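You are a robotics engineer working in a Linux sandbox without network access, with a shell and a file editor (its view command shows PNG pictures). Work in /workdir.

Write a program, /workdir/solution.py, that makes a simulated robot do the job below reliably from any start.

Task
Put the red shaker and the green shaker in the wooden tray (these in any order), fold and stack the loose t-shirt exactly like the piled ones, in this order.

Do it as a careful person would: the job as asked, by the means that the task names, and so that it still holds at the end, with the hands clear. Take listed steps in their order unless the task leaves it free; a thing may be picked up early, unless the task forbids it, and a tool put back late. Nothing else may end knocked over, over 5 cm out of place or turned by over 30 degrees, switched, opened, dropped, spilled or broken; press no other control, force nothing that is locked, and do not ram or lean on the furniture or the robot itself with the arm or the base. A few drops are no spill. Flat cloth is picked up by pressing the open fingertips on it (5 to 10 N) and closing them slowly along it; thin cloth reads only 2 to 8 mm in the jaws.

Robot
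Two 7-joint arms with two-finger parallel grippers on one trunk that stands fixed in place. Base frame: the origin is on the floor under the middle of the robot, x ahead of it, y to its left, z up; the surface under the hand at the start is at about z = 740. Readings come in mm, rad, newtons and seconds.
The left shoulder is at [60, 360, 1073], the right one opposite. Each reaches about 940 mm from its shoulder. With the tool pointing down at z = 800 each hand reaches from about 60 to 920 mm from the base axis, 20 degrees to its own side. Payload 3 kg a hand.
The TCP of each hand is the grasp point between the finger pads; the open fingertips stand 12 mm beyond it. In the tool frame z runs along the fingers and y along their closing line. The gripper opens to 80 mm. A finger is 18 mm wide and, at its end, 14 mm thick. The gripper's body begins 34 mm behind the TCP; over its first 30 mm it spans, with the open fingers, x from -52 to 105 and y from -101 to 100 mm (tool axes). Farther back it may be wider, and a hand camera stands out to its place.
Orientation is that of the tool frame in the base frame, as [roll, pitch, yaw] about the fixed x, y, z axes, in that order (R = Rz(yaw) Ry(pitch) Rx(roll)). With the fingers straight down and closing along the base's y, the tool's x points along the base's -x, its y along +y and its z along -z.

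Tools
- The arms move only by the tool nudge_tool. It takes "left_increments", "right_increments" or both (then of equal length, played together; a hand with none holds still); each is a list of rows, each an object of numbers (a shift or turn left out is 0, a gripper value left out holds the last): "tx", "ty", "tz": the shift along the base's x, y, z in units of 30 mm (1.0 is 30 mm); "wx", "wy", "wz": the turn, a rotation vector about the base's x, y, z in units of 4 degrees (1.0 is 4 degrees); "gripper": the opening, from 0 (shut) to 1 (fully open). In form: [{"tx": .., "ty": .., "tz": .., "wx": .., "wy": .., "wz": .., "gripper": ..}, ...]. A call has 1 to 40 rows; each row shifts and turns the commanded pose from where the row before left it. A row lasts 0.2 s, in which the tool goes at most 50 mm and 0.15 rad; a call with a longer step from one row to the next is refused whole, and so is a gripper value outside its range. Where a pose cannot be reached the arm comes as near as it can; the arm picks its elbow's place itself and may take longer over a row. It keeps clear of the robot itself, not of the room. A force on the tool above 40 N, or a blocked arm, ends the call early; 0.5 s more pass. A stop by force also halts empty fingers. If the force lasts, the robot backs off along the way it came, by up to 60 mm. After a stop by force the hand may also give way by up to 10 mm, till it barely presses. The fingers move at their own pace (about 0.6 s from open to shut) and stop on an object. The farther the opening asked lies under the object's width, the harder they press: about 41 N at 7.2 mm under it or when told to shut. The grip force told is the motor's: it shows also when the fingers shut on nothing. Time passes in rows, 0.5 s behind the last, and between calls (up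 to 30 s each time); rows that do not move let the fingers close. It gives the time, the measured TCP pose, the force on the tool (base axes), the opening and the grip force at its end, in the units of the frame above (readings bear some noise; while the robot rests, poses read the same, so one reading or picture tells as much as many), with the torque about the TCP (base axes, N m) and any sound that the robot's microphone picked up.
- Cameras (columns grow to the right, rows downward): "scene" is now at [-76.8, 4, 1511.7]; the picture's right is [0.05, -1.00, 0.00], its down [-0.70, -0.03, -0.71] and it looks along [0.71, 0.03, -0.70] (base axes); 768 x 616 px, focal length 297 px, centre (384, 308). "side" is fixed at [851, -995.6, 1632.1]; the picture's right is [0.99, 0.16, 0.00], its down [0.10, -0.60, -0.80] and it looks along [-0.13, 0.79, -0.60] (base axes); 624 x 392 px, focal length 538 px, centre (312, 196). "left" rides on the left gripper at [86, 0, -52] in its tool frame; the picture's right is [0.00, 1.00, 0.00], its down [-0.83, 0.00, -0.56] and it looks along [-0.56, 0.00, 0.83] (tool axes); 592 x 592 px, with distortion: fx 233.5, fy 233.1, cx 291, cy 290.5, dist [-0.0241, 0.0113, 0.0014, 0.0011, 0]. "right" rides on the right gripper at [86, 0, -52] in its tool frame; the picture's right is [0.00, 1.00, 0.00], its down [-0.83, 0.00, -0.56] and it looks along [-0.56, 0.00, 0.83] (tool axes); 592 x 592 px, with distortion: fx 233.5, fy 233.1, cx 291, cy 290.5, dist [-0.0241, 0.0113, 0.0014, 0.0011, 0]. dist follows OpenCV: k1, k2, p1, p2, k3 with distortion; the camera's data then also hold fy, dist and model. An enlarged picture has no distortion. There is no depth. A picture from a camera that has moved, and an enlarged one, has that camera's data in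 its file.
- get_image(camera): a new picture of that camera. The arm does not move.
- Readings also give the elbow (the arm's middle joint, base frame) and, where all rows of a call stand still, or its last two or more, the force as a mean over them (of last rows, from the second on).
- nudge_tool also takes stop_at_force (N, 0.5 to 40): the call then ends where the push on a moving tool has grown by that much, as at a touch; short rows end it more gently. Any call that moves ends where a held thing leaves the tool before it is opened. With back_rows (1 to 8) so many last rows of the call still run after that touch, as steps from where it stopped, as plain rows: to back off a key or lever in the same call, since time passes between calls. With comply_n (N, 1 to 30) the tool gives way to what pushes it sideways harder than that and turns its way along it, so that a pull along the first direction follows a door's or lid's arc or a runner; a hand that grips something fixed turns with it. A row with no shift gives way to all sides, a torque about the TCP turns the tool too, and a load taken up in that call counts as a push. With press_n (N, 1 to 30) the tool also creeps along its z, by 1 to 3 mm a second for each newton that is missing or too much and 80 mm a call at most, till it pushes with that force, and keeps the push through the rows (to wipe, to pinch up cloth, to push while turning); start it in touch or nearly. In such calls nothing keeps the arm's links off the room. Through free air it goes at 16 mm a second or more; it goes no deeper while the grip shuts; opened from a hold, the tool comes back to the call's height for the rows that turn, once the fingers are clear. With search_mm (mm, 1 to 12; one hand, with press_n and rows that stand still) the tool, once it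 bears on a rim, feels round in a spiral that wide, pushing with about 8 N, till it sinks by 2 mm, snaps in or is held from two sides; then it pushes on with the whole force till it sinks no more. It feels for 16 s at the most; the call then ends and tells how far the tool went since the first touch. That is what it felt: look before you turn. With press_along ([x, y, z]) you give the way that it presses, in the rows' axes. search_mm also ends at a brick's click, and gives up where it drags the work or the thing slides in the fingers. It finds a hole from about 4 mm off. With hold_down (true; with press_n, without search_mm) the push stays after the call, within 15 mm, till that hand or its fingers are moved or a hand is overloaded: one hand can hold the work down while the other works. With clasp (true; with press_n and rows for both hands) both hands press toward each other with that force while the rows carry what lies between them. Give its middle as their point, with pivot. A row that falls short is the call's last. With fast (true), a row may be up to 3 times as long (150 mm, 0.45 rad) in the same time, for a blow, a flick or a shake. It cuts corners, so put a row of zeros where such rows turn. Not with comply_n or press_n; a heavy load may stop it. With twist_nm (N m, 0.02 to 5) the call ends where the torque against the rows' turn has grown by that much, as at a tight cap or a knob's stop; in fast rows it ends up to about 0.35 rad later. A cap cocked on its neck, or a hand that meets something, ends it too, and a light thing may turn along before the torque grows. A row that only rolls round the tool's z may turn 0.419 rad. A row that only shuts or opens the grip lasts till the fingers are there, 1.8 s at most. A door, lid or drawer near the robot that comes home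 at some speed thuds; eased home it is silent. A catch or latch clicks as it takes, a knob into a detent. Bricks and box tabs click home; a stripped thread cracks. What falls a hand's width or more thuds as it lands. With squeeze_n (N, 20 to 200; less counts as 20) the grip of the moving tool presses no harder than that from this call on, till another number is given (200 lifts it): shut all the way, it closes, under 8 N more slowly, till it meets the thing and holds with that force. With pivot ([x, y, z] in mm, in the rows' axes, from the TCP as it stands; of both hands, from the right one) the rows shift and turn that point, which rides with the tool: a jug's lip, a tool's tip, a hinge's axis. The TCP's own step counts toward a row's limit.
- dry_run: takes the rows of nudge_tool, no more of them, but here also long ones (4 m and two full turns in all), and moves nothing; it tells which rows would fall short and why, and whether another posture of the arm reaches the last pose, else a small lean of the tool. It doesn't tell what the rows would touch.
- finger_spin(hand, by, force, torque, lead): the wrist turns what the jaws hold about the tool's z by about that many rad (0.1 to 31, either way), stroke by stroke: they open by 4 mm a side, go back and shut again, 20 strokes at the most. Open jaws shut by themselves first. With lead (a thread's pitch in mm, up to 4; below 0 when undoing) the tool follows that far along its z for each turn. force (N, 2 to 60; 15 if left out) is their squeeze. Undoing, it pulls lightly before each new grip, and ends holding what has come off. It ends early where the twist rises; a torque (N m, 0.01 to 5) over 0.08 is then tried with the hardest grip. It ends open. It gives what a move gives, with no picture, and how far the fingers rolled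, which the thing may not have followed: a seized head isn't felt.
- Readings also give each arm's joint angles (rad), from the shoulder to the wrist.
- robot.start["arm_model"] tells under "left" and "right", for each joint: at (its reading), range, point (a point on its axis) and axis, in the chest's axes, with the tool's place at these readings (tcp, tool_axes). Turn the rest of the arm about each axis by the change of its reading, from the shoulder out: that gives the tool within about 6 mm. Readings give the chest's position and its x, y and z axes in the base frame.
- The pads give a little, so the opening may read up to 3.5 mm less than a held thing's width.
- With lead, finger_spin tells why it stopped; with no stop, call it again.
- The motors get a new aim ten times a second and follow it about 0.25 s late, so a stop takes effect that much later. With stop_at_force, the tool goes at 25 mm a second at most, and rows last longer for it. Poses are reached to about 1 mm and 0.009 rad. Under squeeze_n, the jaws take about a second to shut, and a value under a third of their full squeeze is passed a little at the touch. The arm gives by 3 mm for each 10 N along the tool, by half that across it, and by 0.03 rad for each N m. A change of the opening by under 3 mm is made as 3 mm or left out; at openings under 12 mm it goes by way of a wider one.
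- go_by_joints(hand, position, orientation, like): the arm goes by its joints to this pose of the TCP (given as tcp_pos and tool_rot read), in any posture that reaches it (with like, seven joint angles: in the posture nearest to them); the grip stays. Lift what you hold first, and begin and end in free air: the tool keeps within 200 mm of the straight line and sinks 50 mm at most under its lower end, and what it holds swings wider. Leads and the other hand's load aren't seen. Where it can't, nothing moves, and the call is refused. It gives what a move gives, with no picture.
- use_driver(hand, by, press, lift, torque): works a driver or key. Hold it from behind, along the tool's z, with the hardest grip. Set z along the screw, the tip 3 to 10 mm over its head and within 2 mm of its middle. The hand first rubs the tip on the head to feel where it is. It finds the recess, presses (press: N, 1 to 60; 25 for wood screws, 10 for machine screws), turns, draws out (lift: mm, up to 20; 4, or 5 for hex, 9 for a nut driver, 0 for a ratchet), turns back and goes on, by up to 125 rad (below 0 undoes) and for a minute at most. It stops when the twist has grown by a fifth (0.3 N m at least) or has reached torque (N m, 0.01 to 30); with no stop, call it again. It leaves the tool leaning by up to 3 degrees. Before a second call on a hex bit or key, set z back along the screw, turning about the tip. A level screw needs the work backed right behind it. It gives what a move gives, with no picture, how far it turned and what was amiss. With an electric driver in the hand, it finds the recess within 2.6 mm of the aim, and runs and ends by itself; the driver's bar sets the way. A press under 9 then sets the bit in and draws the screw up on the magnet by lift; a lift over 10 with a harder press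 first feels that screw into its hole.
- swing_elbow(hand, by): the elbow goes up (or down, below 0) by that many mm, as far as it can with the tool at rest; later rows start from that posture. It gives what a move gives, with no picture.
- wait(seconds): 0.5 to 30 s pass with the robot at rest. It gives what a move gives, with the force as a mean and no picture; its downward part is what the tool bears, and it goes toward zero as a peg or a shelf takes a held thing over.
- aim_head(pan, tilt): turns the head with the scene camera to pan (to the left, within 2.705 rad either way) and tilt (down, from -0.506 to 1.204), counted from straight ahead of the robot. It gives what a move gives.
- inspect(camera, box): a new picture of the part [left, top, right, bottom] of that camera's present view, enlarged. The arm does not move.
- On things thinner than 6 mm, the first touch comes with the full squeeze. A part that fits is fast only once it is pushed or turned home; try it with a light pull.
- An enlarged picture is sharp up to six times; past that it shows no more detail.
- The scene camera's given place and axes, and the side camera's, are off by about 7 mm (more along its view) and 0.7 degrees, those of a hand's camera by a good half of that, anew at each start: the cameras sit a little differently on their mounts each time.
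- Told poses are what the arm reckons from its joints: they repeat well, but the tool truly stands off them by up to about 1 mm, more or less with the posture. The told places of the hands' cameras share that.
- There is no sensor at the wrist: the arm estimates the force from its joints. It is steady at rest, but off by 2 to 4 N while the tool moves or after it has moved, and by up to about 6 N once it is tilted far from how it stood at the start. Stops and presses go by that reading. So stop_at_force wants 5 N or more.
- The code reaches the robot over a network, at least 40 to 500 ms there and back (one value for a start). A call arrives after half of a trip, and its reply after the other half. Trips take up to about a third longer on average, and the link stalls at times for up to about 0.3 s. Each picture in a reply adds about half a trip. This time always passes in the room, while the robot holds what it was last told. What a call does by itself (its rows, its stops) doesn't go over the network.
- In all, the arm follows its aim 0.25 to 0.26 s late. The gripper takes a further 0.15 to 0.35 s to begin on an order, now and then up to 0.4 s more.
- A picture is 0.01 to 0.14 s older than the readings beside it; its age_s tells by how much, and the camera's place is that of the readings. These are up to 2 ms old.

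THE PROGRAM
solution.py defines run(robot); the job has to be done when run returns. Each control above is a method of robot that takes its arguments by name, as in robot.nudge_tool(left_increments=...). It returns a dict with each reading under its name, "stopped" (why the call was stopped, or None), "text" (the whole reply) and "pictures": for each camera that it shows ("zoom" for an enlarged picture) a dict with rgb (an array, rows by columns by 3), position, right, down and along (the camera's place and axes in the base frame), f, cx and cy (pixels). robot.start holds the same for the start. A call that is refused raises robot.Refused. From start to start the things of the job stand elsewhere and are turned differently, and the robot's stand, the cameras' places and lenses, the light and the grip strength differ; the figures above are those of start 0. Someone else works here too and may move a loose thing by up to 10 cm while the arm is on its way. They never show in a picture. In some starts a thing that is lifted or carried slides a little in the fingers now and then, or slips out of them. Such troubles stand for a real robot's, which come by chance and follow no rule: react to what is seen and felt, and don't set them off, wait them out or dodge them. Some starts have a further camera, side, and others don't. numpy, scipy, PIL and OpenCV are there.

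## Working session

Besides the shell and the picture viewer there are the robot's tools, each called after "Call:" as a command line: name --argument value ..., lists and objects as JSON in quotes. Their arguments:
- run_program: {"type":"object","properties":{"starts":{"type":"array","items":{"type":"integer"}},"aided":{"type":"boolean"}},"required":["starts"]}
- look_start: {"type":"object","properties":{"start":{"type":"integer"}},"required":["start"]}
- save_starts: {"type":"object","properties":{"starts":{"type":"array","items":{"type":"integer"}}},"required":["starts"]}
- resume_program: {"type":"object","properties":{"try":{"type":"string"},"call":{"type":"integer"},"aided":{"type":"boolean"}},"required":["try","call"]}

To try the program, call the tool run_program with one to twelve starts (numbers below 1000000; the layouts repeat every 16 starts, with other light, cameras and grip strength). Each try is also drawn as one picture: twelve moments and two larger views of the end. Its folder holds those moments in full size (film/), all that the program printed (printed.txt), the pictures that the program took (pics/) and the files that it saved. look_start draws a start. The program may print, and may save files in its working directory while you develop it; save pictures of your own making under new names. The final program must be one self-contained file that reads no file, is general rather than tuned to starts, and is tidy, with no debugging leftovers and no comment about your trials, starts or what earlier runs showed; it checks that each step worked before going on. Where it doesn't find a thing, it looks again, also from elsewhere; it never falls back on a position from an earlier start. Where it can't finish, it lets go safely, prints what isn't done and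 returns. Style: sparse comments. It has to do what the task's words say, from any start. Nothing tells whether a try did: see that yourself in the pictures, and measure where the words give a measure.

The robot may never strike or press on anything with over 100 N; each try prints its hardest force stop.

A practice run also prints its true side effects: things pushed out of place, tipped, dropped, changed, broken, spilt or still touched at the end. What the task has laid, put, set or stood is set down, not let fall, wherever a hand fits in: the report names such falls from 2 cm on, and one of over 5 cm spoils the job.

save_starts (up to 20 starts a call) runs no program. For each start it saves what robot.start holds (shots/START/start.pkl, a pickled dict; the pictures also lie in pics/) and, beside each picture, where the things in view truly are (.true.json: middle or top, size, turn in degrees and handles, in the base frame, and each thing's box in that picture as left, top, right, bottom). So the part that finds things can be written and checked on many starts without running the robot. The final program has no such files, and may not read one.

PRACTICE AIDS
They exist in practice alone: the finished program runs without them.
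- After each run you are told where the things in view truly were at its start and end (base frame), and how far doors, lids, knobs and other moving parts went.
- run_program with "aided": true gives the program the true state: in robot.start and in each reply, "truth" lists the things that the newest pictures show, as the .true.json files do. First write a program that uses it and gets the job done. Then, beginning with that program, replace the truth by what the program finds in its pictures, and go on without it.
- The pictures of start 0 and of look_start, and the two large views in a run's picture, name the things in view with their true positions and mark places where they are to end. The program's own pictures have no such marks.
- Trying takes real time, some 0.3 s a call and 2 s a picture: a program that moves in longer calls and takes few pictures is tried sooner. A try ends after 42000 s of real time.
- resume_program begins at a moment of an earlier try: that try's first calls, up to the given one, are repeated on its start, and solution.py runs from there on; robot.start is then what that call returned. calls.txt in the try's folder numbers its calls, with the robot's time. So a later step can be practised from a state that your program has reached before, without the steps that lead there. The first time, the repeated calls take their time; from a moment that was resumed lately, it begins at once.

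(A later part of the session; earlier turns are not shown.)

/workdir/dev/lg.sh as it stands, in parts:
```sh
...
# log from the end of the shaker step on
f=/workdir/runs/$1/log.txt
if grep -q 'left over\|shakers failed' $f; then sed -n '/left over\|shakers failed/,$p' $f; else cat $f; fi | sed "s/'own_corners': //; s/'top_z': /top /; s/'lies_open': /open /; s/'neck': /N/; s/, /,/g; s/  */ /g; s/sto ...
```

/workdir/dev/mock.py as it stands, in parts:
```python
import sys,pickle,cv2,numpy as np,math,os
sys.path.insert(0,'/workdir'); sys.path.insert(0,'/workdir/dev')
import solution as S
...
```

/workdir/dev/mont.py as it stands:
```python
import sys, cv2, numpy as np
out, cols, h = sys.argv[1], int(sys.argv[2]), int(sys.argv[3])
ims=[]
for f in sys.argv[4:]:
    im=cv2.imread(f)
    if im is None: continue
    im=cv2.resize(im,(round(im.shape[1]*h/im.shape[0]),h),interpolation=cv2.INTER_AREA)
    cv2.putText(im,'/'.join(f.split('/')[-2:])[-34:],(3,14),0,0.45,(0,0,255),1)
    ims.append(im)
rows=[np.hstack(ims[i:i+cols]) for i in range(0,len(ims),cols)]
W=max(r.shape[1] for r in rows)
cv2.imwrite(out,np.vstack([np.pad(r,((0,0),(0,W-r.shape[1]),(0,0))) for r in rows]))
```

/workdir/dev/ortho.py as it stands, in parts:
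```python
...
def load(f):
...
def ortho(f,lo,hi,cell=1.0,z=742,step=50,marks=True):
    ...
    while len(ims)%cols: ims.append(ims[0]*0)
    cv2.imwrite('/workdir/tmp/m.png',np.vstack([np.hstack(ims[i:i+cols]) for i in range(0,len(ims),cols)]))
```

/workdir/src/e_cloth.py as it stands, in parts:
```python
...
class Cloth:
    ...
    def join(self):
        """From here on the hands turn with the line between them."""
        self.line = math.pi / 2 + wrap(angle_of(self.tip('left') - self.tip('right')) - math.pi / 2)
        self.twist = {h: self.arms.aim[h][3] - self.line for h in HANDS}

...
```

```bash
cd /workdir && cat > dev/stages.py <<'EOF'
import sys,pickle,cv2,numpy as np,glob,os,re
sys.path.insert(0,'/workdir/dev')
from ortho import ortho
OFF=[(0,0),(0,0),(0,100),(-50,-150),(-100,-300),(0,100),(0,100),(0,50),(0,100),(0,0),(0,-100),(0,150),(0,0),(-100,-200),(0,100),(-150,-150)]
# stages.py cols cell RUN_startS[:p,p..] ...
cols,cell=int(sys.argv[1]),float(sys.argv[2]); ims=[]
for a in sys.argv[3:]:
    run,_,ps=a.partition(':'); d='/workdir/runs/'+run; k=int(run.split('start')[1].split('_')[0])%16
    fs=['%s/p%02d.pkl'%(d,int(p)) for p in ps.split(',')] if ps else [f[:-3]+'pkl' for f in sorted(glob.glob(d+'/p*.fit'))][1:]
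    o=np.array(OFF[k])
    for f in fs:
        im,px=ortho(f,o+[420,-130],o+[860,500],cell)
        t='/'.join(f.split('/')[-2:])[:-4]
        if os.path.exists(f[:-3]+'fit'):
            n,pts,m,sp,sc=pickle.load(open(f[:-3]+'fit','rb')); t+=' %s %.0f'%(n,sc)
            for q,w in zip(pts[::2],m[::2]): cv2.circle(im,px(q),1,(0,130,0) if w>.5 else (200,0,200),-1)
        cv2.putText(im,t,(30,14),0,0.45,(0,0,255),1); ims.append(im)
h,w=ims[0].shape[:2]; ims=[cv2.resize(i,(w,h)) for i in ims]
while len(ims)%cols: ims.append(ims[0]*0)
cv2.imwrite('/workdir/tmp/m.png',np.vstack([np.hstack(ims[i:i+cols]) for i in range(0,len(ims),cols)]))
EOF
python3 dev/stages.py 4 1.35 009_start3:28,30,32,34,35,36 009_start4:27,33,35,37 009_start5:27,29 009_start6:38,40 009_start15:30,32
```

```text
(no output)
```

View /workdir/tmp/m.png

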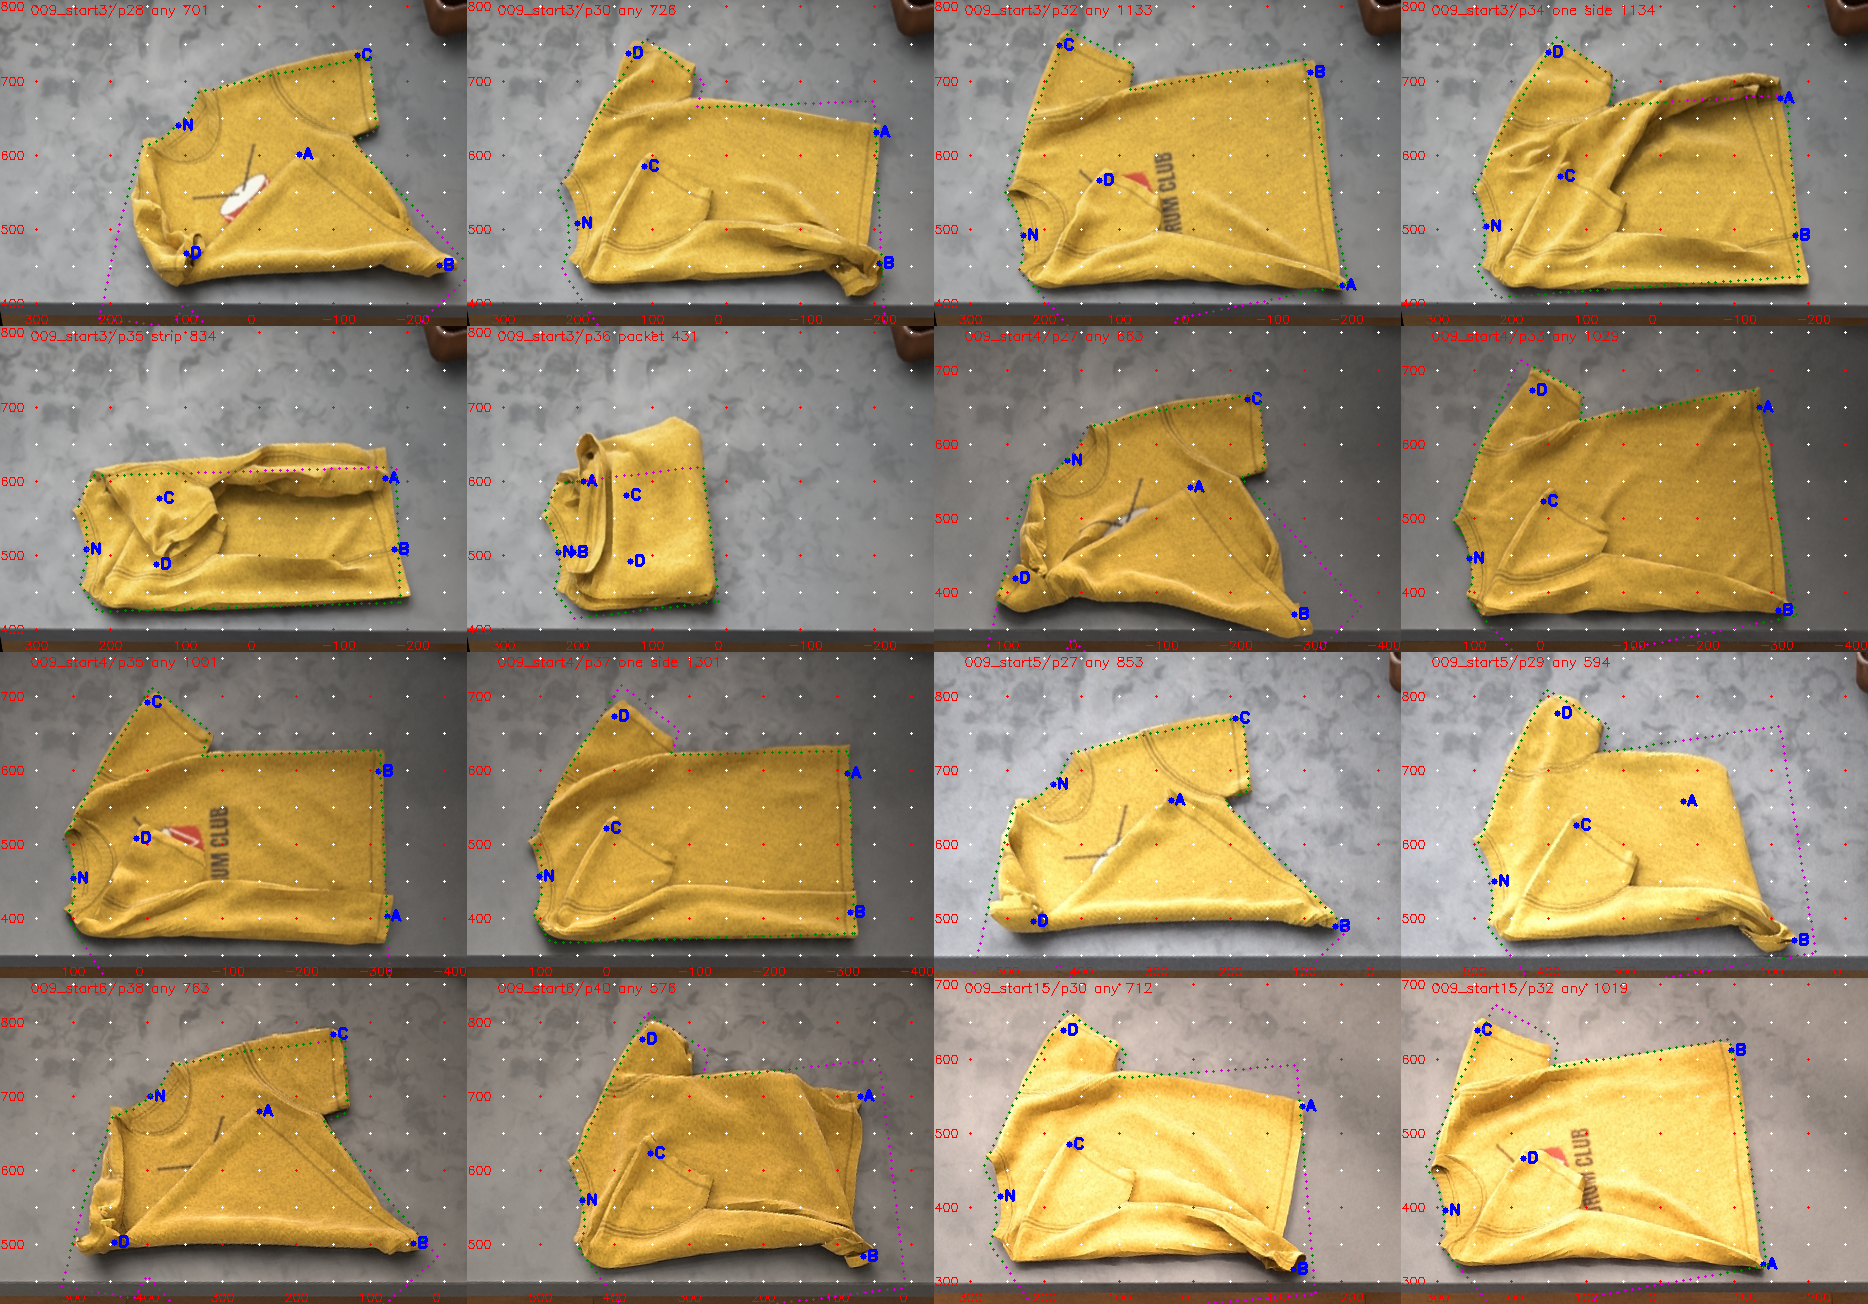

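```bash
cd /workdir && R=runs/009_start0; python3 dev/mont.py tmp/m.png 3 560 $R/p40.jpg $R/p42.jpg $R/p33.jpg $R/p37.jpg runs/009_start4/p36.jpg runs/009_start6/p43.jpg; python3 - <<'EOF'
import pickle,numpy as np
np.set_printoptions(precision=2,suppress=True,linewidth=200)
s=pickle.load(open('/workdir/shots/0/start.pkl','rb'))
for h in ('left','right'):
    m=s['arm_model'][h]
    for k,v in m.items(): print(h,k,np.array(v).tolist())
EOF
sed -n '1,/left over/p' runs/009_start6/log.txt | cut -c1-220 | grep -v ' p[0-9][0-9] \|dry' | sed 's/array//g' | head -70
```

```text
left at [0.16162, -0.22288, 0.12706, 2.49704, 0.03683, 0.86551, 0.2625]
left range [[-2.86234, 2.86234], [-1.72788, 1.72788], [-2.86234, 2.86234], [0.10472, 3.03687], [-2.86234, 2.86234], [-0.57596, 3.12414], [-3.64774, 2.07694]]
left point [[60.0, 360.0, 0.0], [60.0, 360.0, 0.0], [-8.9, 371.2, 308.2], [68.1, 348.1, 326.3], [401.5, 255.6, 140.3], [401.5, 255.6, 140.3], [486.5, 232.8, 33.3]]
left axis [[0.0, 0.0, -1.0], [0.161, 0.987, 0.0], [0.2182, -0.0356, -0.9753], [0.2816, 0.9591, 0.028], [-0.7358, 0.1972, 0.6478], [0.2588, 0.9659, -0.0001], [-0.0004, 0.0002, 1.0]]
left slides [False, False, False, False, False, False, False]
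left tcp [486.6, 232.8, -66.7]
left tool_axes [[-1.0, -0.0008, -0.0004], [-0.0008, 1.0, -0.0002], [0.0004, -0.0002, -1.0]]
right at [0.16406, -0.25744, 0.13683, 2.35375, 0.03857, 1.04336, 0.27698]
right range [[-2.86234, 2.86234], [-1.72788, 1.72788], [-2.86234, 2.86234], [0.10472, 3.03687], [-2.86234, 2.86234], [-0.57596, 3.12414], [-3.64774, 2.07694]]
right point [[60.0, -360.0, 0.0], [60.0, -360.0, 0.0], [-19.4, -373.1, 305.6], [56.8, -349.1, 326.4], [415.0, -244.1, 204.3], [415.0, -244.1, 204.3], [499.7, -220.2, 97.3]]
right axis [[0.0, 0.0, 1.0], [-0.1634, 0.9866, 0.0], [-0.2511, -0.0416, 0.9671], [-0.2921, 0.9558, -0.0347], [0.8312, 0.2357, -0.5035], [-0.2737, 0.9618, -0.0015], [0.0002, -0.0015, -1.0]]
right slides [False, False, False, False, False, False, False]
right tcp [499.7, -220.3, -2.7]
right tool_axes [[-1.0, -0.0002, -0.0002], [-0.0002, 1.0, -0.0015], [0.0002, -0.0015, -1.0]]
[16.7|59] calib 728 meet 448 flat 157 [-0.51  0.94  0.92  0.32 -0.36 -0.44  0.53  0.23 -0.63 -0.65  0.64  0.69  0.25 -0.   -0.51 -0.1   0.63 -0.44]
[16.7|59] front 445.3602181269878 back 979.8613893804982
[26.7|82] left told [549.86 331.46 732.     0.     0.     0.  ] off [ 0.74 -0.06 20.2  -0.   -0.   -0.  ] stopped in row 9 (left hand): the force on the tool changed by as much as was asked; the commanded pose now li []
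[35.9|105] right told [522.86 133.46 732.     0.     0.     0.  ] off [ 1.24 -1.56 20.6  -0.   -0.   -0.  ] stopped in row 9 (right hand): the force on the tool changed by as much as was asked; the commanded pose now l [
[37.3|108] {'left': np.float64(752.2), 'right': np.float64(752.6)}
[41.5|119] eggs {'red': ([766.56,  63.31]), 'green': ([568.91,  41.3 ])} tray [894.69 -81.3 ] 0.9894628932503848 inside []
[46.0|129] egg red [768.    66.26] 0.9834182258154645 [767.23  65.8  764.9    0.98   0.19   0.12]
[49.0|137] egg red [768.9   63.78] 0.9200416695984087 [768.14  63.33 764.9    0.92   0.19   0.12]
[53.5|200] gripped 41.0 21.9
[59.5|238] tray [896.44 -80.82] 0.9903197845089274 [73.06 53.46] other None
[63.8|254] release [ 878.47 -106.65  772.93    3.59    0.39    0.19] at [0. 0. 0. 0. 0. 0.] [0.4 0.3 1.3] 40.6
[73.2|280] posture right [-2.59  1.17  2.25  2.46 -0.8   1.64  0.04] [-0.11 -0.72 -0.52  2.52 -0.34  1.29 -0.41]
[79.0|295] eggs {'red': ([ 899.79, -100.31]), 'green': ([568.28,  41.57])} tray [894.59 -80.89] 0.9879221429665381 inside ['red']
[83.2|306] egg green [569.57  41.34] 1.2164572040855797 [569.57  41.34 765.     1.22   0.     0.  ]
[85.7|315] egg green [569.89  39.12] 1.1970736975975838 [569.89  39.12 765.     1.2    0.     0.  ]
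[90.1|326] gripped 40.3 25.8
[95.3|347] tray [896.37 -81.82] 0.9863645040975119 [73.13 53.48] other [894.12 -99.87]
[98.8|361] right told [ 889.45 -100.26  774.56    3.2     0.52    0.03] off [ 0.85 -0.04 35.54 -0.    0.   -0.  ] stopped in row 1 (right hand): the force on the tool changed by as much as was asked; the commanded pose n
[98.8|361] release [ 889.45 -100.26  774.56    3.2     0.52    0.03] at [ 0.85 -0.04 35.54 -0.    0.   -0.  ] [-0.3  1.   0.9] 40.3
[103.1|376] right told [ 889.48 -100.52  774.56    3.33    0.51    0.1 ] off [ 0.32 -0.08 33.54  0.   -0.   -0.  ] stopped in row 1 (right hand): the force on the tool changed by as much as was asked; the commanded pose 
[103.1|376] release [ 889.48 -100.52  774.56    3.33    0.51    0.1 ] at [ 0.32 -0.08 33.54  0.   -0.   -0.  ] [-0.4  1.1  1.6] 40.3
[107.5|394] right told [ 889.55 -100.77  774.56    3.46    0.5     0.17] off [-0.45  0.17 32.64  0.   -0.    0.  ] stopped in row 1 (right hand): the force on the tool changed by as much as was asked; the commanded pose 
[107.5|394] release [ 889.55 -100.77  774.56    3.46    0.5     0.17] at [-0.45  0.17 32.64  0.   -0.    0.  ] [ 0.3 -0.4  1.6] 40.3
[112.5|414] right told [ 889.45 -100.    774.56    3.07    0.52   -0.04] off [ 0.35  0.2  32.24  0.    0.    0.  ] stopped in row 1 (right hand): the force on the tool changed by as much as was asked; the commanded pose 
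[112.5|414] release [ 889.45 -100.    774.56    3.07    0.52   -0.04] at [ 0.35  0.2  32.24  0.    0.    0.  ] [1.1 1.9 0.3] 40.3
[116.9|429] right told [ 889.15 -100.27  779.97    3.2     0.61    0.04] off [-0.55 -0.33 26.73 -0.   -0.    0.  ] stopped in row 1 (right hand): the force on the tool changed by as much as was asked; the commanded pose 
[116.9|429] release [ 889.15 -100.27  779.97    3.2     0.61    0.04] at [-0.55 -0.33 26.73 -0.   -0.    0.  ] [0.7 0.6 1.9] 40.3
[121.4|446] right told [ 889.19 -100.57  779.97    3.33    0.6     0.12] off [-0.39  0.77 26.63  0.   -0.   -0.  ] stopped in row 1 (right hand): the force on the tool changed by as much as was asked; the commanded pose 
[121.4|446] release [ 889.19 -100.57  779.97    3.33    0.6     0.12] at [-0.39  0.77 26.63  0.   -0.   -0.  ] [ 1.2  1.3 -0.1] 40.3
[131.0|484] release [708.86   4.46 766.     0.     0.     0.  ] at [0. 0. 0. 0. 0. 0.] [-0.3  0.6  0.7] 40.3
[137.7|502] release [708.86   4.46 766.     0.     0.     0.  ] at [0. 0. 0. 0. 0. 0.] [0.4 0.3 2.3] 49.4
[145.5|526] eggs {'red': ([902.93, -99.28]), 'green': ([714.01,   0.22])} tray [894.83 -80.96] 0.9872314088880815 inside ['red']
[150.4|539] egg green [715.86   0.19] -0.06773279824087107 [715.86   0.19 765.     3.07   0.     0.  ]
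[155.7|555] egg green [720.67  -0.33] 3.0597955970644186 [720.67  -0.33 765.     3.06   0.     0.  ]
[160.9|570] gripped 38.4 25.7
[163.7|584] tray [896.52 -81.76] 0.9839256477510185 [73.06 53.36] other [896.85 -98.78]
[167.1|600] right told [893.74 -99.62 774.56   3.33   0.51   0.1 ] off [ 2.16  0.02 36.74 -0.    0.    0.01] stopped in row 1 (right hand): the force on the tool changed by as much as was asked; the commanded pose now l 
[167.1|600] release [893.74 -99.62 774.56   3.33   0.51   0.1 ] at [ 2.16  0.02 36.74 -0.    0.    0.01] [-0.2  0.3  0.4] 38.4
[171.5|620] right told [893.71 -99.36 774.56   3.2    0.52   0.03] off [-0.21 -0.64 35.94  0.    0.01 -0.  ] stopped in row 1 (right hand): the force on the tool changed by as much as was asked; the commanded pose now l 
[171.5|620] release [893.71 -99.36 774.56   3.2    0.52   0.03] at [-0.21 -0.64 35.94  0.    0.01 -0.  ] [-0.7  0.6  0.8] 38.4
[176.0|642] right told [893.45 -99.67 779.97   3.33   0.6    0.12] off [-0.25  0.87 31.13  0.   -0.   -0.  ] stopped in row 1 (right hand): the force on the tool changed by as much as was asked; the commanded pose now l 
[176.0|642] release [893.45 -99.67 779.97   3.33   0.6    0.12] at [-0.25  0.87 31.13  0.   -0.   -0.  ] [0.3 1.3 0.8] 38.4
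[180.5|663] right told [893.42 -99.37 779.97   3.2    0.61   0.04] off [ 0.38  0.07 31.43 -0.   -0.   -0.  ] stopped in row 1 (right hand): the force on the tool changed by as much as was asked; the commanded pose now l 
[180.5|663] release [893.42 -99.37 779.97   3.2    0.61   0.04] at [ 0.38  0.07 31.43 -0.   -0.   -0.  ] [0.2 1.6 0.9] 38.4
[184.8|682] right told [893.42 -99.07 779.97   3.07   0.61  -0.04] off [ 0.08 -0.93 31.33  0.   -0.    0.01] stopped in row 1 (right hand): the force on the tool changed by as much as was asked; the commanded pose now l 
[184.8|682] release [893.42 -99.07 779.97   3.07   0.61  -0.04] at [ 0.08 -0.93 31.33  0.   -0.    0.01] [ 0.9 -1.   1.3] 38.4
[189.2|704] right told [893.46 -98.78 779.97   2.94   0.6   -0.12] off [-0.46  0.28 31.73 -0.01  0.   -0.  ] stopped in row 1 (right hand): the force on the tool changed by as much as was asked; the commanded pose now l 
[189.2|704] release [893.46 -98.78 779.97   2.94   0.6   -0.12] at [-0.46  0.28 31.73 -0.01  0.   -0.  ] [-1.1  1.4  1.4] 38.4
[198.5|747] release [558.86  40.46 766.     0.     0.     0.  ] at [0. 0. 0. 0. 0. 0.] [ 0.7 -0.6  1.7] 38.2
[205.1|767] release [558.86  40.46 766.     0.     0.     0.  ] at [0. 0. 0. 0. 0. 0.] [0.3 1.4 1.2] 47.3
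[212.0|788] release [558.86  40.46 766.     0.     0.     0.  ] at [0. 0. 0. 0. 0. 0.] [0.6 0.  2. ] 56.2
[218.9|810] eggs {'red': ([904.89, -99.61]), 'green': ([554.94,  39.55])} tray [895.02 -81.17] 0.9847061523647987 inside ['red']
[222.9|822] egg green [557.43  39.86] 0.03110708628654368 [557.43  39.86 765.     3.17   0.     0.  ]
[228.2|839] egg green [562.17  39.13] 0.01914818771366843 [562.17  39.13 765.     3.16   0.     0.  ]
[232.7|852] gripped 38.2 25.3
[236.1|870] tray [897.09 -81.57] 0.9862839980702716 [73.26 53.73] other [899.46 -98.71]
[239.6|886] right told [894.36 -99.43 774.56   3.33   0.51   0.1 ] off [ 0.14 -2.07 35.34  0.   -0.   -0.01] stopped in row 1 (right hand): the force on the tool changed by as much as was asked; the commanded pose now l 
[239.6|886] release [894.36 -99.43 774.56   3.33   0.51   0.1 ] at [ 0.14 -2.07 35.34  0.   -0.   -0.01] [0.  1.5 0.6] 38.2
[243.9|905] right told [894.03 -99.19 779.97   3.2    0.61   0.04] off [-0.23  0.59 30.93  0.   -0.    0.  ] stopped in row 1 (right hand): the force on the tool changed by as much as was asked; the commanded pose now l 
[243.9|905] release [894.03 -99.19 779.97   3.2    0.61   0.04] at [-0.23  0.59 30.93  0.   -0.    0.  ] [0.2 0.6 0.9] 38.2
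[248.3|926] right told [894.07 -99.48 779.97   3.33   0.6    0.12] off [ 0.03 -0.22 30.53 -0.    0.   -0.  ] stopped in row 1 (right hand): the force on the tool changed by as much as was asked; the commanded pose now l 
[248.3|926] release [894.07 -99.48 779.97   3.33   0.6    0.12] at [ 0.03 -0.22 30.53 -0.    0.   -0.  ] [1.2 0.9 0.6] 38.2
[252.7|946] right told [898.19 -98.04 779.97   3.07   0.61  -0.04] off [-0.09  0.24 32.03  0.    0.    0.  ] stopped in row 1 (right hand): the force on the tool changed by as much as was asked; the commanded pose now l 
[252.7|946] release [898.19 -98.04 779.97   3.07   0.61  -0.04] at [-0.09  0.24 32.03  0.    0.    0.  ] [0.1 0.8 0.3] 38.2
[257.1|968] right told [894.07 -98.59 779.97   2.94   0.6   -0.12] off [ 0.13 -0.21 29.83  0.   -0.    0.  ] stopped in row 1 (right hand): the force on the tool changed by as much as was asked; the commanded pose now l 
[257.1|968] release [894.07 -98.59 779.97   2.94   0.6   -0.12] at [ 0.13 -0.21 29.83  0.   -0.    0.  ] [-1.   0.4 -0.4] 38.4
[262.1|992] right told [894.42 -99.68 774.56   3.46   0.5    0.17] off [-0.02  0.28 33.24 -0.   -0.   -0.  ] stopped in row 1 (right hand): the force on the tool changed by as much as was asked; the commanded pose now l 
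[262.1|992] release [894.42 -99.68 774.56   3.46   0.5    0.17] at [-0.02  0.28 33.24 -0.   -0.   -0.  ] [0.5 0.  0.8] 38.4
[271.9|1037] release [708.86   4.46 766.     0.     0.     0.  ] at [0. 0. 0. 0. 0. 0.] [ 0.4 -0.6  1.4] 38.4
[278.4|1056] release [708.86   4.46 766.     0.     0.     0.  ] at [0. 0. 0. 0. 0. 0.] [0.1 2.2 1.4] 47.3
```

View /workdir/tmp/m.png

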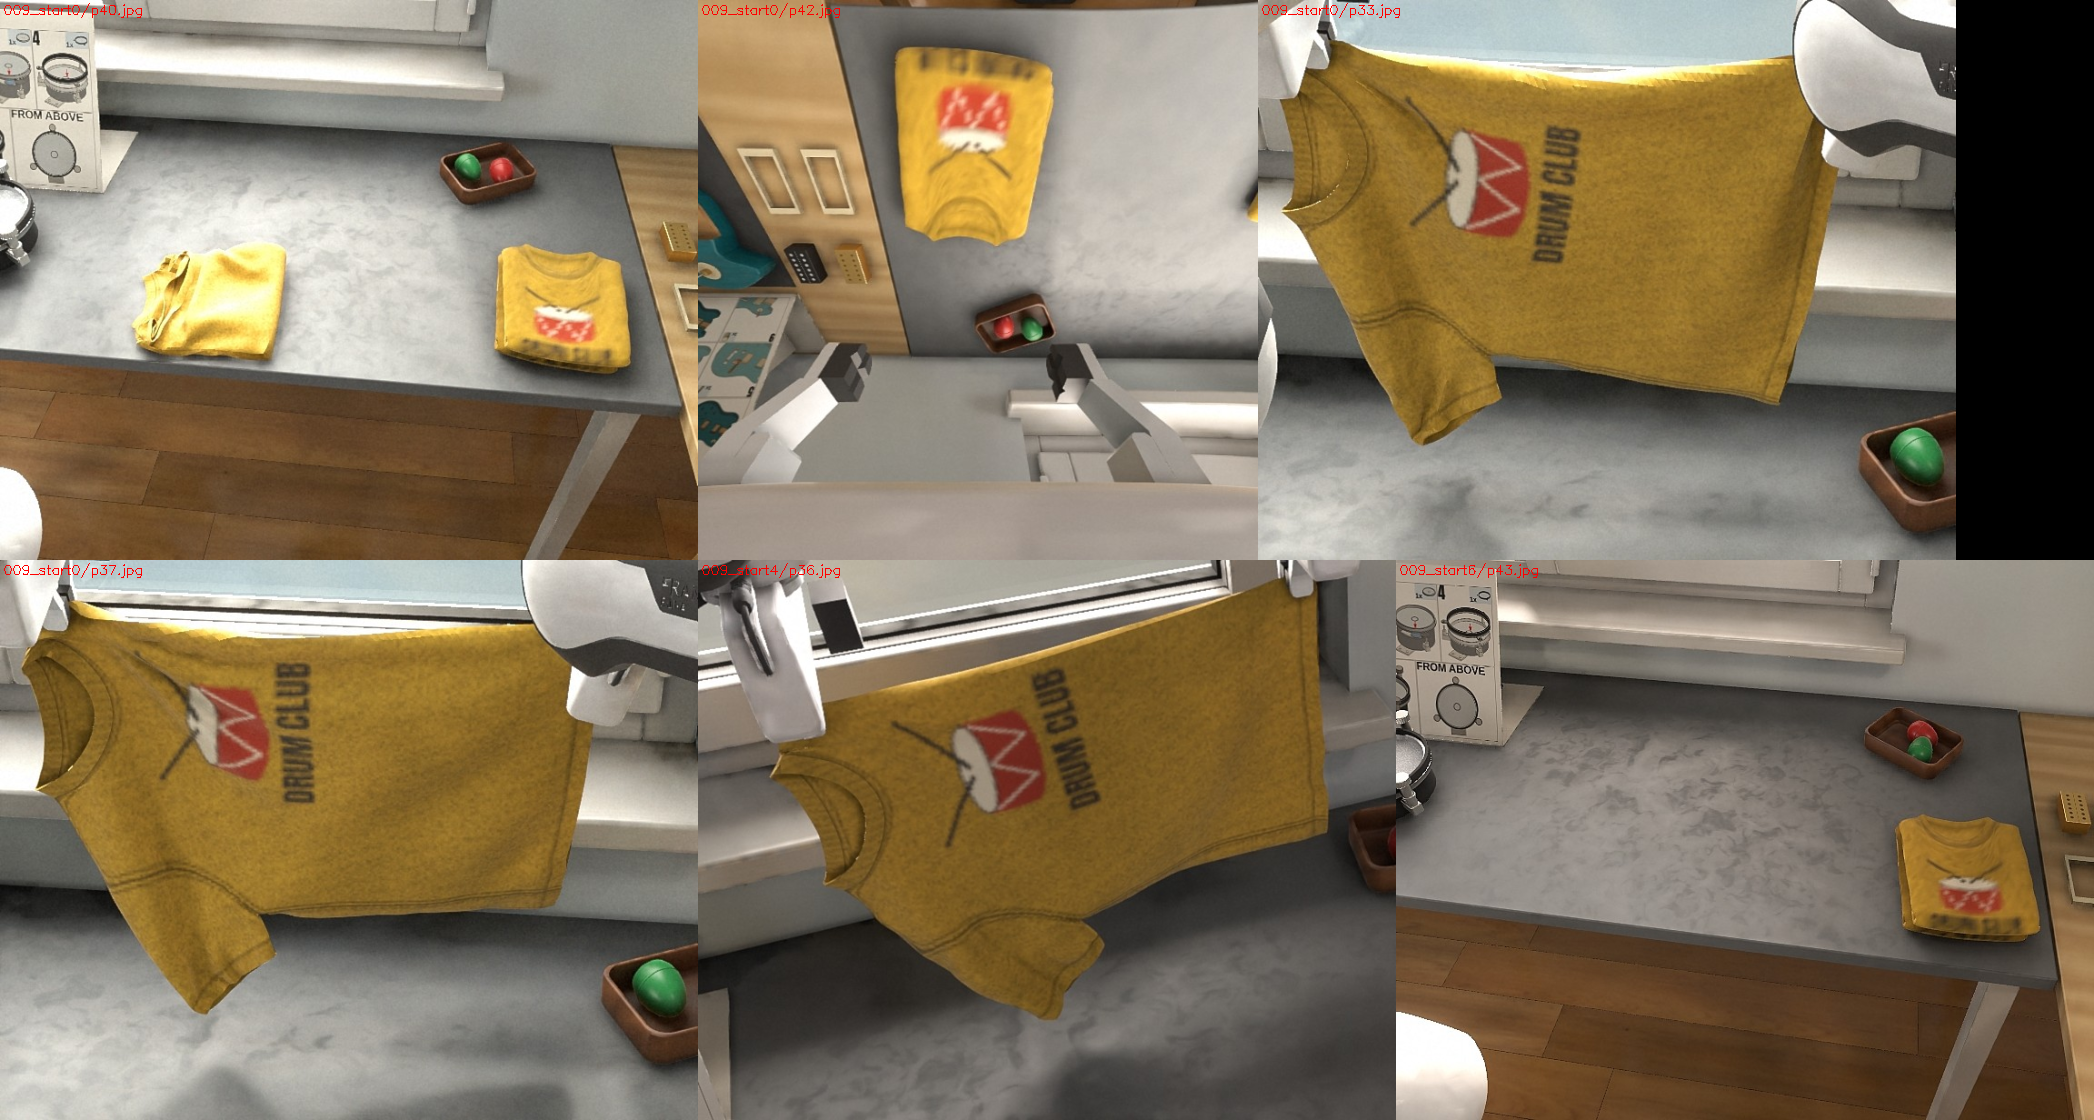

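```bash
cd /workdir && head -c 1500 runs/009_start4/calls.txt; python3 - <<'EOF'
import pickle,numpy as np,glob,math
np.set_printoptions(precision=2,suppress=True,linewidth=200)
for run in ('009_start4','009_start15','009_start3'):
    print(run)
    last={}
    for f in sorted(glob.glob('runs/%s/p*.pkl'%run))[20:]:
        d,st,cam,m=pickle.load(open(f,'rb'))
        o=f[-7:-4]
        for h,s in (('left',1),('right',-1)):
            j=np.array(st[h+'_joint angles']); t=np.array(st[h+'_tcp_pos']); e=np.array(st[h+'_elbow'])
            if h in last and np.abs(last[h]-j).max()<0.15: continue
            last[h]=j
            sh=np.array([60,360*s,1073]); b=math.atan2(*(t-sh)[1::-1]); 
            out=(e-sh)[:2]@np.array([-math.sin(b),math.cos(b)])*s
            print(o,h[0],t.round(),j,'bearing %.2f'%(-b*s),'elbow out %.0f'%out)
EOF
```

```text
1 4.4 s nudge_tool
2 4.9 s inspect
3 6.8 s aim_head
4 7.2 s get_image
5 8.0 s inspect
6 12.7 s nudge_tool
7 13.2 s get_image
8 14.0 s get_image
9 17.4 s nudge_tool
10 17.9 s get_image
11 18.6 s get_image
12 21.3 s nudge_tool
13 21.8 s get_image
14 22.6 s get_image
15 26.1 s nudge_tool
16 26.5 s get_image
17 27.3 s get_image
18 35.4 s nudge_tool
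19 38.2 s nudge_tool
20 40.0 s nudge_tool
21 44.4 s nudge_tool
22 46.8 s nudge_tool
23 48.6 s nudge_tool
24 51.4 s nudge_tool
25 51.9 s inspect
26 56.2 s nudge_tool
27 56.6 s get_image
28 60.1 s nudge_tool
29 60.6 s get_image
30 63.9 s nudge_tool
31 66.6 s nudge_tool
32 68.4 s nudge_tool
33 71.4 s nudge_tool
34 71.9 s get_image
35 74.8 s nudge_tool
36 75.2 s get_image
37 76.1 s dry_run
38 79.3 s nudge_tool
39 82.0 s nudge_tool
40 83.9 s nudge_tool
41 85.9 s nudge_tool
42 89.8 s nudge_tool
43 90.3 s inspect
44 93.8 s nudge_tool
45 94.2 s get_image
46 96.8 s nudge_tool
47 97.3 s get_image
48 100.1 s nudge_tool
49 102.9 s nudge_tool
50 104.8 s nudge_tool
51 108.8 s nudge_tool
52 109.3 s get_image
53 110.2 s dry_run
54 112.4 s nudge_tool
55 115.0 s nudge_tool
56 117.0 s nudge_tool
57 119.0 s nudge_tool
58 124.5 s nudge_tool
59 127.3 s go_by_joints
60 127.8 s inspect
61 128.7 s inspect
62 132.0 s nudge_tool
63 132.5 s get_image
64 135.7 s nudge_tool
65 136.2 s inspect
66 143.5 s nudge_tool
67 144.0 s get_image
68 146.9 s nudge_tool
69 149.6 s nudge_tool
70 152.6 s nudge_tool
71 160.6 s nudge_tool
72 161.1 s inspect
73 165.4 s nudge_tool
74 009_start4
p21 l [ 330.  600. 1120.] [-0.13 -0.71 -0.5   2.52 -0.33  1.29 -0.43] bearing -0.73 elbow out 117
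p21 r [ 330. -600. 1120.] [-0.53 -0.63 -0.17  2.53 -0.1   1.23 -0.63] bearing -0.73 elbow out 37
p23 r [ 532. -547. 1090.] [-0.38 -0.13 -0.    2.17  0.    1.1  -0.38] bearing -0.38 elbow out 0
p24 r [ 330. -600. 1120.] [-0.53 -0.63 -0.17  2.53 -0.1   1.23 -0.63] bearing -0.72 elbow out 36
p25 l [ 586. -178. 1039.] [ 0.85  0.73 -0.09  1.07  0.06  1.34 -3.01] bearing 0.80 elbow out -8
p26 l [516.  39. 915.] [ 1.23  0.3  -0.62  2.18  0.27  0.72 -1.15] bearing 0.61 elbow out -52
p27 l [ 329.  602. 1120.] [ 0.33 -0.97 -0.81  2.48 -0.64  1.48 -0.12] bearing -0.73 elbow out 228
p28 l [ 329.  599. 1121.] [ 0.77 -1.44 -0.9   2.43 -0.95  1.88  0.2 ] bearing -0.73 elbow out 310
p28 r [ 331. -600. 1120.] [-0.7  -0.62 -0.02  2.53 -0.02  1.23 -0.71] bearing -0.72 elbow out 5
p29 l [ 497. -103. 1039.] [ 1.09  0.31 -0.3   1.76  0.1   1.1  -3.05] bearing 0.81 elbow out -22
p30 l [516.  40. 917.] [ 1.31  0.31 -0.71  2.18  0.3   0.74 -1.16] bearing 0.61 elbow out -61
p31 l [ 330.  600. 1120.] [ 0.36 -0.99 -0.82  2.48 -0.66  1.49 -0.11] bearing -0.73 elbow out 234
p31 r [ 329. -601. 1121.] [-0.89 -0.62  0.14  2.53  0.09  1.24 -0.81] bearing -0.73 elbow out -30
p32 l [ 757.   70. 1104.] [ 2.86 -1.14 -1.61  1.06 -1.22  1.63 -0.76] bearing 0.39 elbow out 115
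p32 r [ 783. -306. 1122.] [-0.17  0.62  0.39  1.08 -0.22  1.47 -1.41] bearing 0.07 elbow out 29
p33 l [ 328.  601. 1121.] [ 0.73 -1.4  -0.91  2.43 -0.93  1.84  0.17] bearing -0.73 elbow out 308
p33 r [ 330. -599. 1118.] [-0.98 -0.63  0.22  2.53  0.14  1.24 -0.85] bearing -0.72 elbow out -50
p34 l [ 750.   73. 1095.] [ 2.85 -1.18 -1.56  1.08 -1.26  1.68 -0.74] bearing 0.39 elbow out 121
p34 r [ 768. -306. 1107.] [-0.26  0.57  0.49  1.23 -0.26  1.4  -1.36] bearing 0.08 elbow out 40
p35 l [ 329.  601. 1120.] [ 0.72 -1.38 -0.91  2.43 -0.92  1.83  0.16] bearing -0.73 elbow out 305
p35 r [ 330. -600. 1119.] [-1.12 -0.66  0.33  2.53  0.22  1.25 -0.92] bearing -0.73 elbow out -75
p36 l [ 737.   70. 1085.] [ 2.86 -1.16 -1.6   1.09 -1.21  1.71 -0.73] bearing 0.40 elbow out 120
p36 r [ 768. -307. 1107.] [-0.34  0.59  0.6   1.23 -0.33  1.42 -1.34] bearing 0.08 elbow out 50
p37 l [ 329.  601. 1120.] [ 0.7  -1.37 -0.91  2.44 -0.92  1.81  0.15] bearing -0.73 elbow out 306
p37 r [ 330. -600. 1119.] [-1.19 -0.68  0.38  2.53  0.25  1.25 -0.95] bearing -0.73 elbow out -89
p39 r [ 540. -555. 1037.] [-1.06 -0.07  0.67  2.23  0.05  0.96 -0.42] bearing -0.39 elbow out -13
009_start15
p21 l [ 329.  600. 1120.] [-0.49 -0.63 -0.2   2.53 -0.13  1.23 -0.61] bearing -0.73 elbow out 45
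p21 r [ 618. -278.  907.] [-0.64  0.39  0.8   2.15 -0.41  0.75  0.35] bearing 0.15 elbow out 81
p22 r [ 330. -600. 1120.] [-1.13 -0.66  0.34  2.53  0.21  1.25 -0.93] bearing -0.73 elbow out -78
p24 r [ 479. -396. 1090.] [-0.99 -0.59  0.8   2.42  0.43  1.2  -0.45] bearing -0.09 elbow out -136
p25 r [ 330. -601. 1120.] [-1.15 -0.66  0.35  2.52  0.22  1.26 -0.93] bearing -0.73 elbow out -80
p26 l [ 547.   37. 1039.] [ 0.58  0.14 -0.    1.98  0.01  1.03 -2.99] bearing 0.59 elbow out 0
p27 l [465. 221. 893.] [ 0.75 -0.02 -0.43  2.63 -0.02  0.53 -1.23] bearing 0.33 elbow out 3
p28 l [ 330.  600. 1120.] [-0.04 -0.75 -0.57  2.52 -0.39  1.31 -0.36] bearing -0.73 elbow out 139
p29 l [ 732.  228. 1119.] [ 0.7   0.5  -0.68  1.36  0.32  1.39 -1.55] bearing 0.19 elbow out -56
p29 r [ 733. -124. 1121.] [-2.22 -0.73  2.18  1.15  0.58  1.52 -1.49] bearing 0.34 elbow out -79
p30 l [ 330.  600. 1120.] [-0.16 -0.7  -0.47  2.52 -0.31  1.28 -0.43] bearing -0.73 elbow out 110
p30 r [ 331. -601. 1119.] [-1.1  -0.65  0.31  2.53  0.2   1.24 -0.91] bearing -0.73 elbow out -70
p31 l [ 732.  253. 1118.] [ 0.5   0.44 -0.44  1.38  0.18  1.36 -1.51] bearing 0.16 elbow out -34
p31 r [ 732. -123. 1119.] [-0.11  0.63  0.69  1.18 -0.39  1.46 -1.05] bearing 0.34 elbow out 56
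p32 l [ 330.  600. 1120.] [-0.16 -0.7  -0.47  2.52 -0.31  1.28 -0.44] bearing -0.73 elbow out 111
p32 r [ 330. -601. 1117.] [-0.95 -0.63  0.19  2.54  0.12  1.23 -0.83] bearing -0.73 elbow out -41
p33 l [ 468.   87. 1040.] [ 1.18 -0.16 -0.57  2.31 -0.1   0.97 -2.91] bearing 0.59 elbow out 27
p34 l [466. 222. 895.] [ 0.81 -0.03 -0.49  2.63 -0.04  0.53 -1.22] bearing 0.33 elbow out 4
p35 l [ 329.  601. 1120.] [ 0.06 -0.79 -0.64  2.51 -0.45  1.34 -0.31] bearing -0.73 elbow out 161
p36 l [ 423.   23. 1040.] [ 1.74 -0.21 -0.96  2.29 -0.21  0.98 -2.83] bearing 0.75 elbow out 53
p37 l [464. 220. 894.] [ 2.19  0.09 -1.84  2.64  0.17  0.53 -1.36] bearing 0.33 elbow out -29
p38 l [ 330.  600. 1120.] [-0.16 -0.7  -0.47  2.52 -0.31  1.28 -0.43] bearing -0.73 elbow out 111
p38 r [ 330. -600. 1120.] [-1.14 -0.67  0.35  2.53  0.23  1.25 -0.93] bearing -0.73 elbow out -80
p39 l [ 467.   25. 1039.] [ 1.17 -0.03 -0.48  2.19 -0.02  0.98 -2.97] bearing 0.69 elbow out 4
p40 l [466. 224. 893.] [ 1.44 -0.05 -1.13  2.64 -0.08  0.52 -1.19] bearing 0.32 elbow out 15
p41 l [ 330.  599. 1120.] [-0.16 -0.7  -0.47  2.52 -0.31  1.28 -0.43] bearing -0.72 elbow out 111
p42 r [ 487. -402. 1040.] [-1.02 -0.5   0.87  2.48  0.43  1.04 -0.44] bearing -0.10 elbow out -121
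009_start3
p21 l [ 330.  599. 1119.] [-0.3  -0.67 -0.36  2.53 -0.23  1.25 -0.52] bearing -0.73 elbow out 83
p21 r [ 643. -302.  904.] [-0.45  0.39  0.56  2.08 -0.3   0.74  0.16] bearing 0.10 elbow out 59
p22 r [ 330. -600. 1120.] [-0.26 -0.68 -0.4   2.53 -0.26  1.26 -0.49] bearing -0.73 elbow out 91
p24 r [ 569. -400. 1090.] [ 0.02 -0.13 -0.09  2.17 -0.01  1.1  -0.07] bearing -0.08 elbow out 4
p25 r [ 332. -600. 1120.] [-0.26 -0.67 -0.39  2.52 -0.25  1.26 -0.49] bearing -0.72 elbow out 89
p26 l [ 605.  -23. 1039.] [ 0.66  0.39 -0.05  1.62  0.02  1.14 -3.  ] bearing 0.61 elbow out -5
p27 l [566. 155. 950.] [ 0.9   0.17 -0.53  2.21  0.13  0.78 -1.28] bearing 0.38 elbow out -25
p28 l [ 329.  601. 1120.] [ 0.1  -0.81 -0.67  2.5  -0.47  1.36 -0.28] bearing -0.73 elbow out 171
p29 l [ 829.  170. 1119.] [ 0.54  0.83 -0.61  0.85  0.47  1.36 -1.48] bearing 0.24 elbow out -36
p29 r [ 829. -189. 1120.] [ 0.15  0.72  0.13  0.94 -0.09  1.28 -1.31] bearing 0.22 elbow out 9
p30 l [ 329.  602. 1118.] [ 0.22 -0.89 -0.75  2.5  -0.56  1.41 -0.21] bearing -0.73 elbow out 202
p30 r [ 329. -601. 1118.] [-0.5  -0.63 -0.2   2.54 -0.13  1.23 -0.62] bearing -0.73 elbow out 43
p31 l [ 829.  191. 1119.] [ 0.55  0.81 -0.65  0.92  0.48  1.34 -1.53] bearing 0.22 elbow out -43
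p31 r [ 830. -189. 1119.] [ 0.16  0.72  0.1   0.94 -0.07  1.28 -1.33] bearing 0.22 elbow out 7
p32 l [ 330.  602. 1117.] [ 0.21 -0.87 -0.75  2.5  -0.56  1.4  -0.21] bearing -0.73 elbow out 198
p32 r [ 330. -601. 1116.] [-0.49 -0.63 -0.2   2.54 -0.13  1.23 -0.61] bearing -0.73 elbow out 45
p33 l [ 816.  197. 1106.] [ 0.33  0.77 -0.22  0.88  0.15  1.41 -1.41] bearing 0.21 elbow out -14
p33 r [ 815. -188. 1104.] [ 0.17  0.77  0.11  0.86 -0.08  1.42 -1.32] bearing 0.22 elbow out 7
p34 l [ 330.  601. 1119.] [-0.17 -0.69 -0.46  2.52 -0.3   1.28 -0.45] bearing -0.73 elbow out 107
p34 r [ 329. -600. 1117.] [-0.52 -0.63 -0.18  2.54 -0.11  1.23 -0.64] bearing -0.73 elbow out 41
p36 r [ 330. -600. 1120.] [-0.26 -0.68 -0.39  2.53 -0.26  1.26 -0.49] bearing -0.73 elbow out 89
p38 l [ 543.  122. 1042.] [ 1.04  0.01 -0.58  2.14  0.01  1.   -2.99] bearing 0.46 elbow out -2
p39 l [565. 154. 953.] [ 1.05  0.19 -0.67  2.2   0.17  0.8  -1.31] bearing 0.39 elbow out -35
p40 l [ 331.  601. 1121.] [ 0.24 -0.89 -0.75  2.48 -0.56  1.42 -0.2 ] bearing -0.73 elbow out 201
p40 r [ 330. -601. 1120.] [-0.44 -0.64 -0.24  2.52 -0.15  1.24 -0.59] bearing -0.73 elbow out 54
p41 l [ 554.   51. 1041.] [ 2.45 -0.54 -1.73  1.96 -0.59  1.16 -2.58] bearing 0.56 elbow out 138
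p42 l [ 331.  599. 1120.] [ 0.73 -1.38 -0.91  2.43 -0.93  1.83  0.17] bearing -0.72 elbow out 307
p43 r [ 580. -405. 1041.] [-0.18 -0.04  0.09  2.2   0.01  0.98 -0.09] bearing -0.09 elbow out -1
```

```bash
cd /workdir && python3 dev/mont.py tmp/m.png 4 400 runs/009_start5/p28.jpg runs/009_start6/p39.jpg runs/009_start3/p29.jpg runs/009_start15/p29.jpg runs/009_start3/p31.jpg runs/009_start3/p33.jpg runs/009_start0/p35.jpg runs/009_start4/p34.jpg runs/009_start0/p25.jpg runs/009_start3/p27.jpg runs/009_start5/p26.jpg runs/009_start15/p27.jpg
```

```text
(no output)
```

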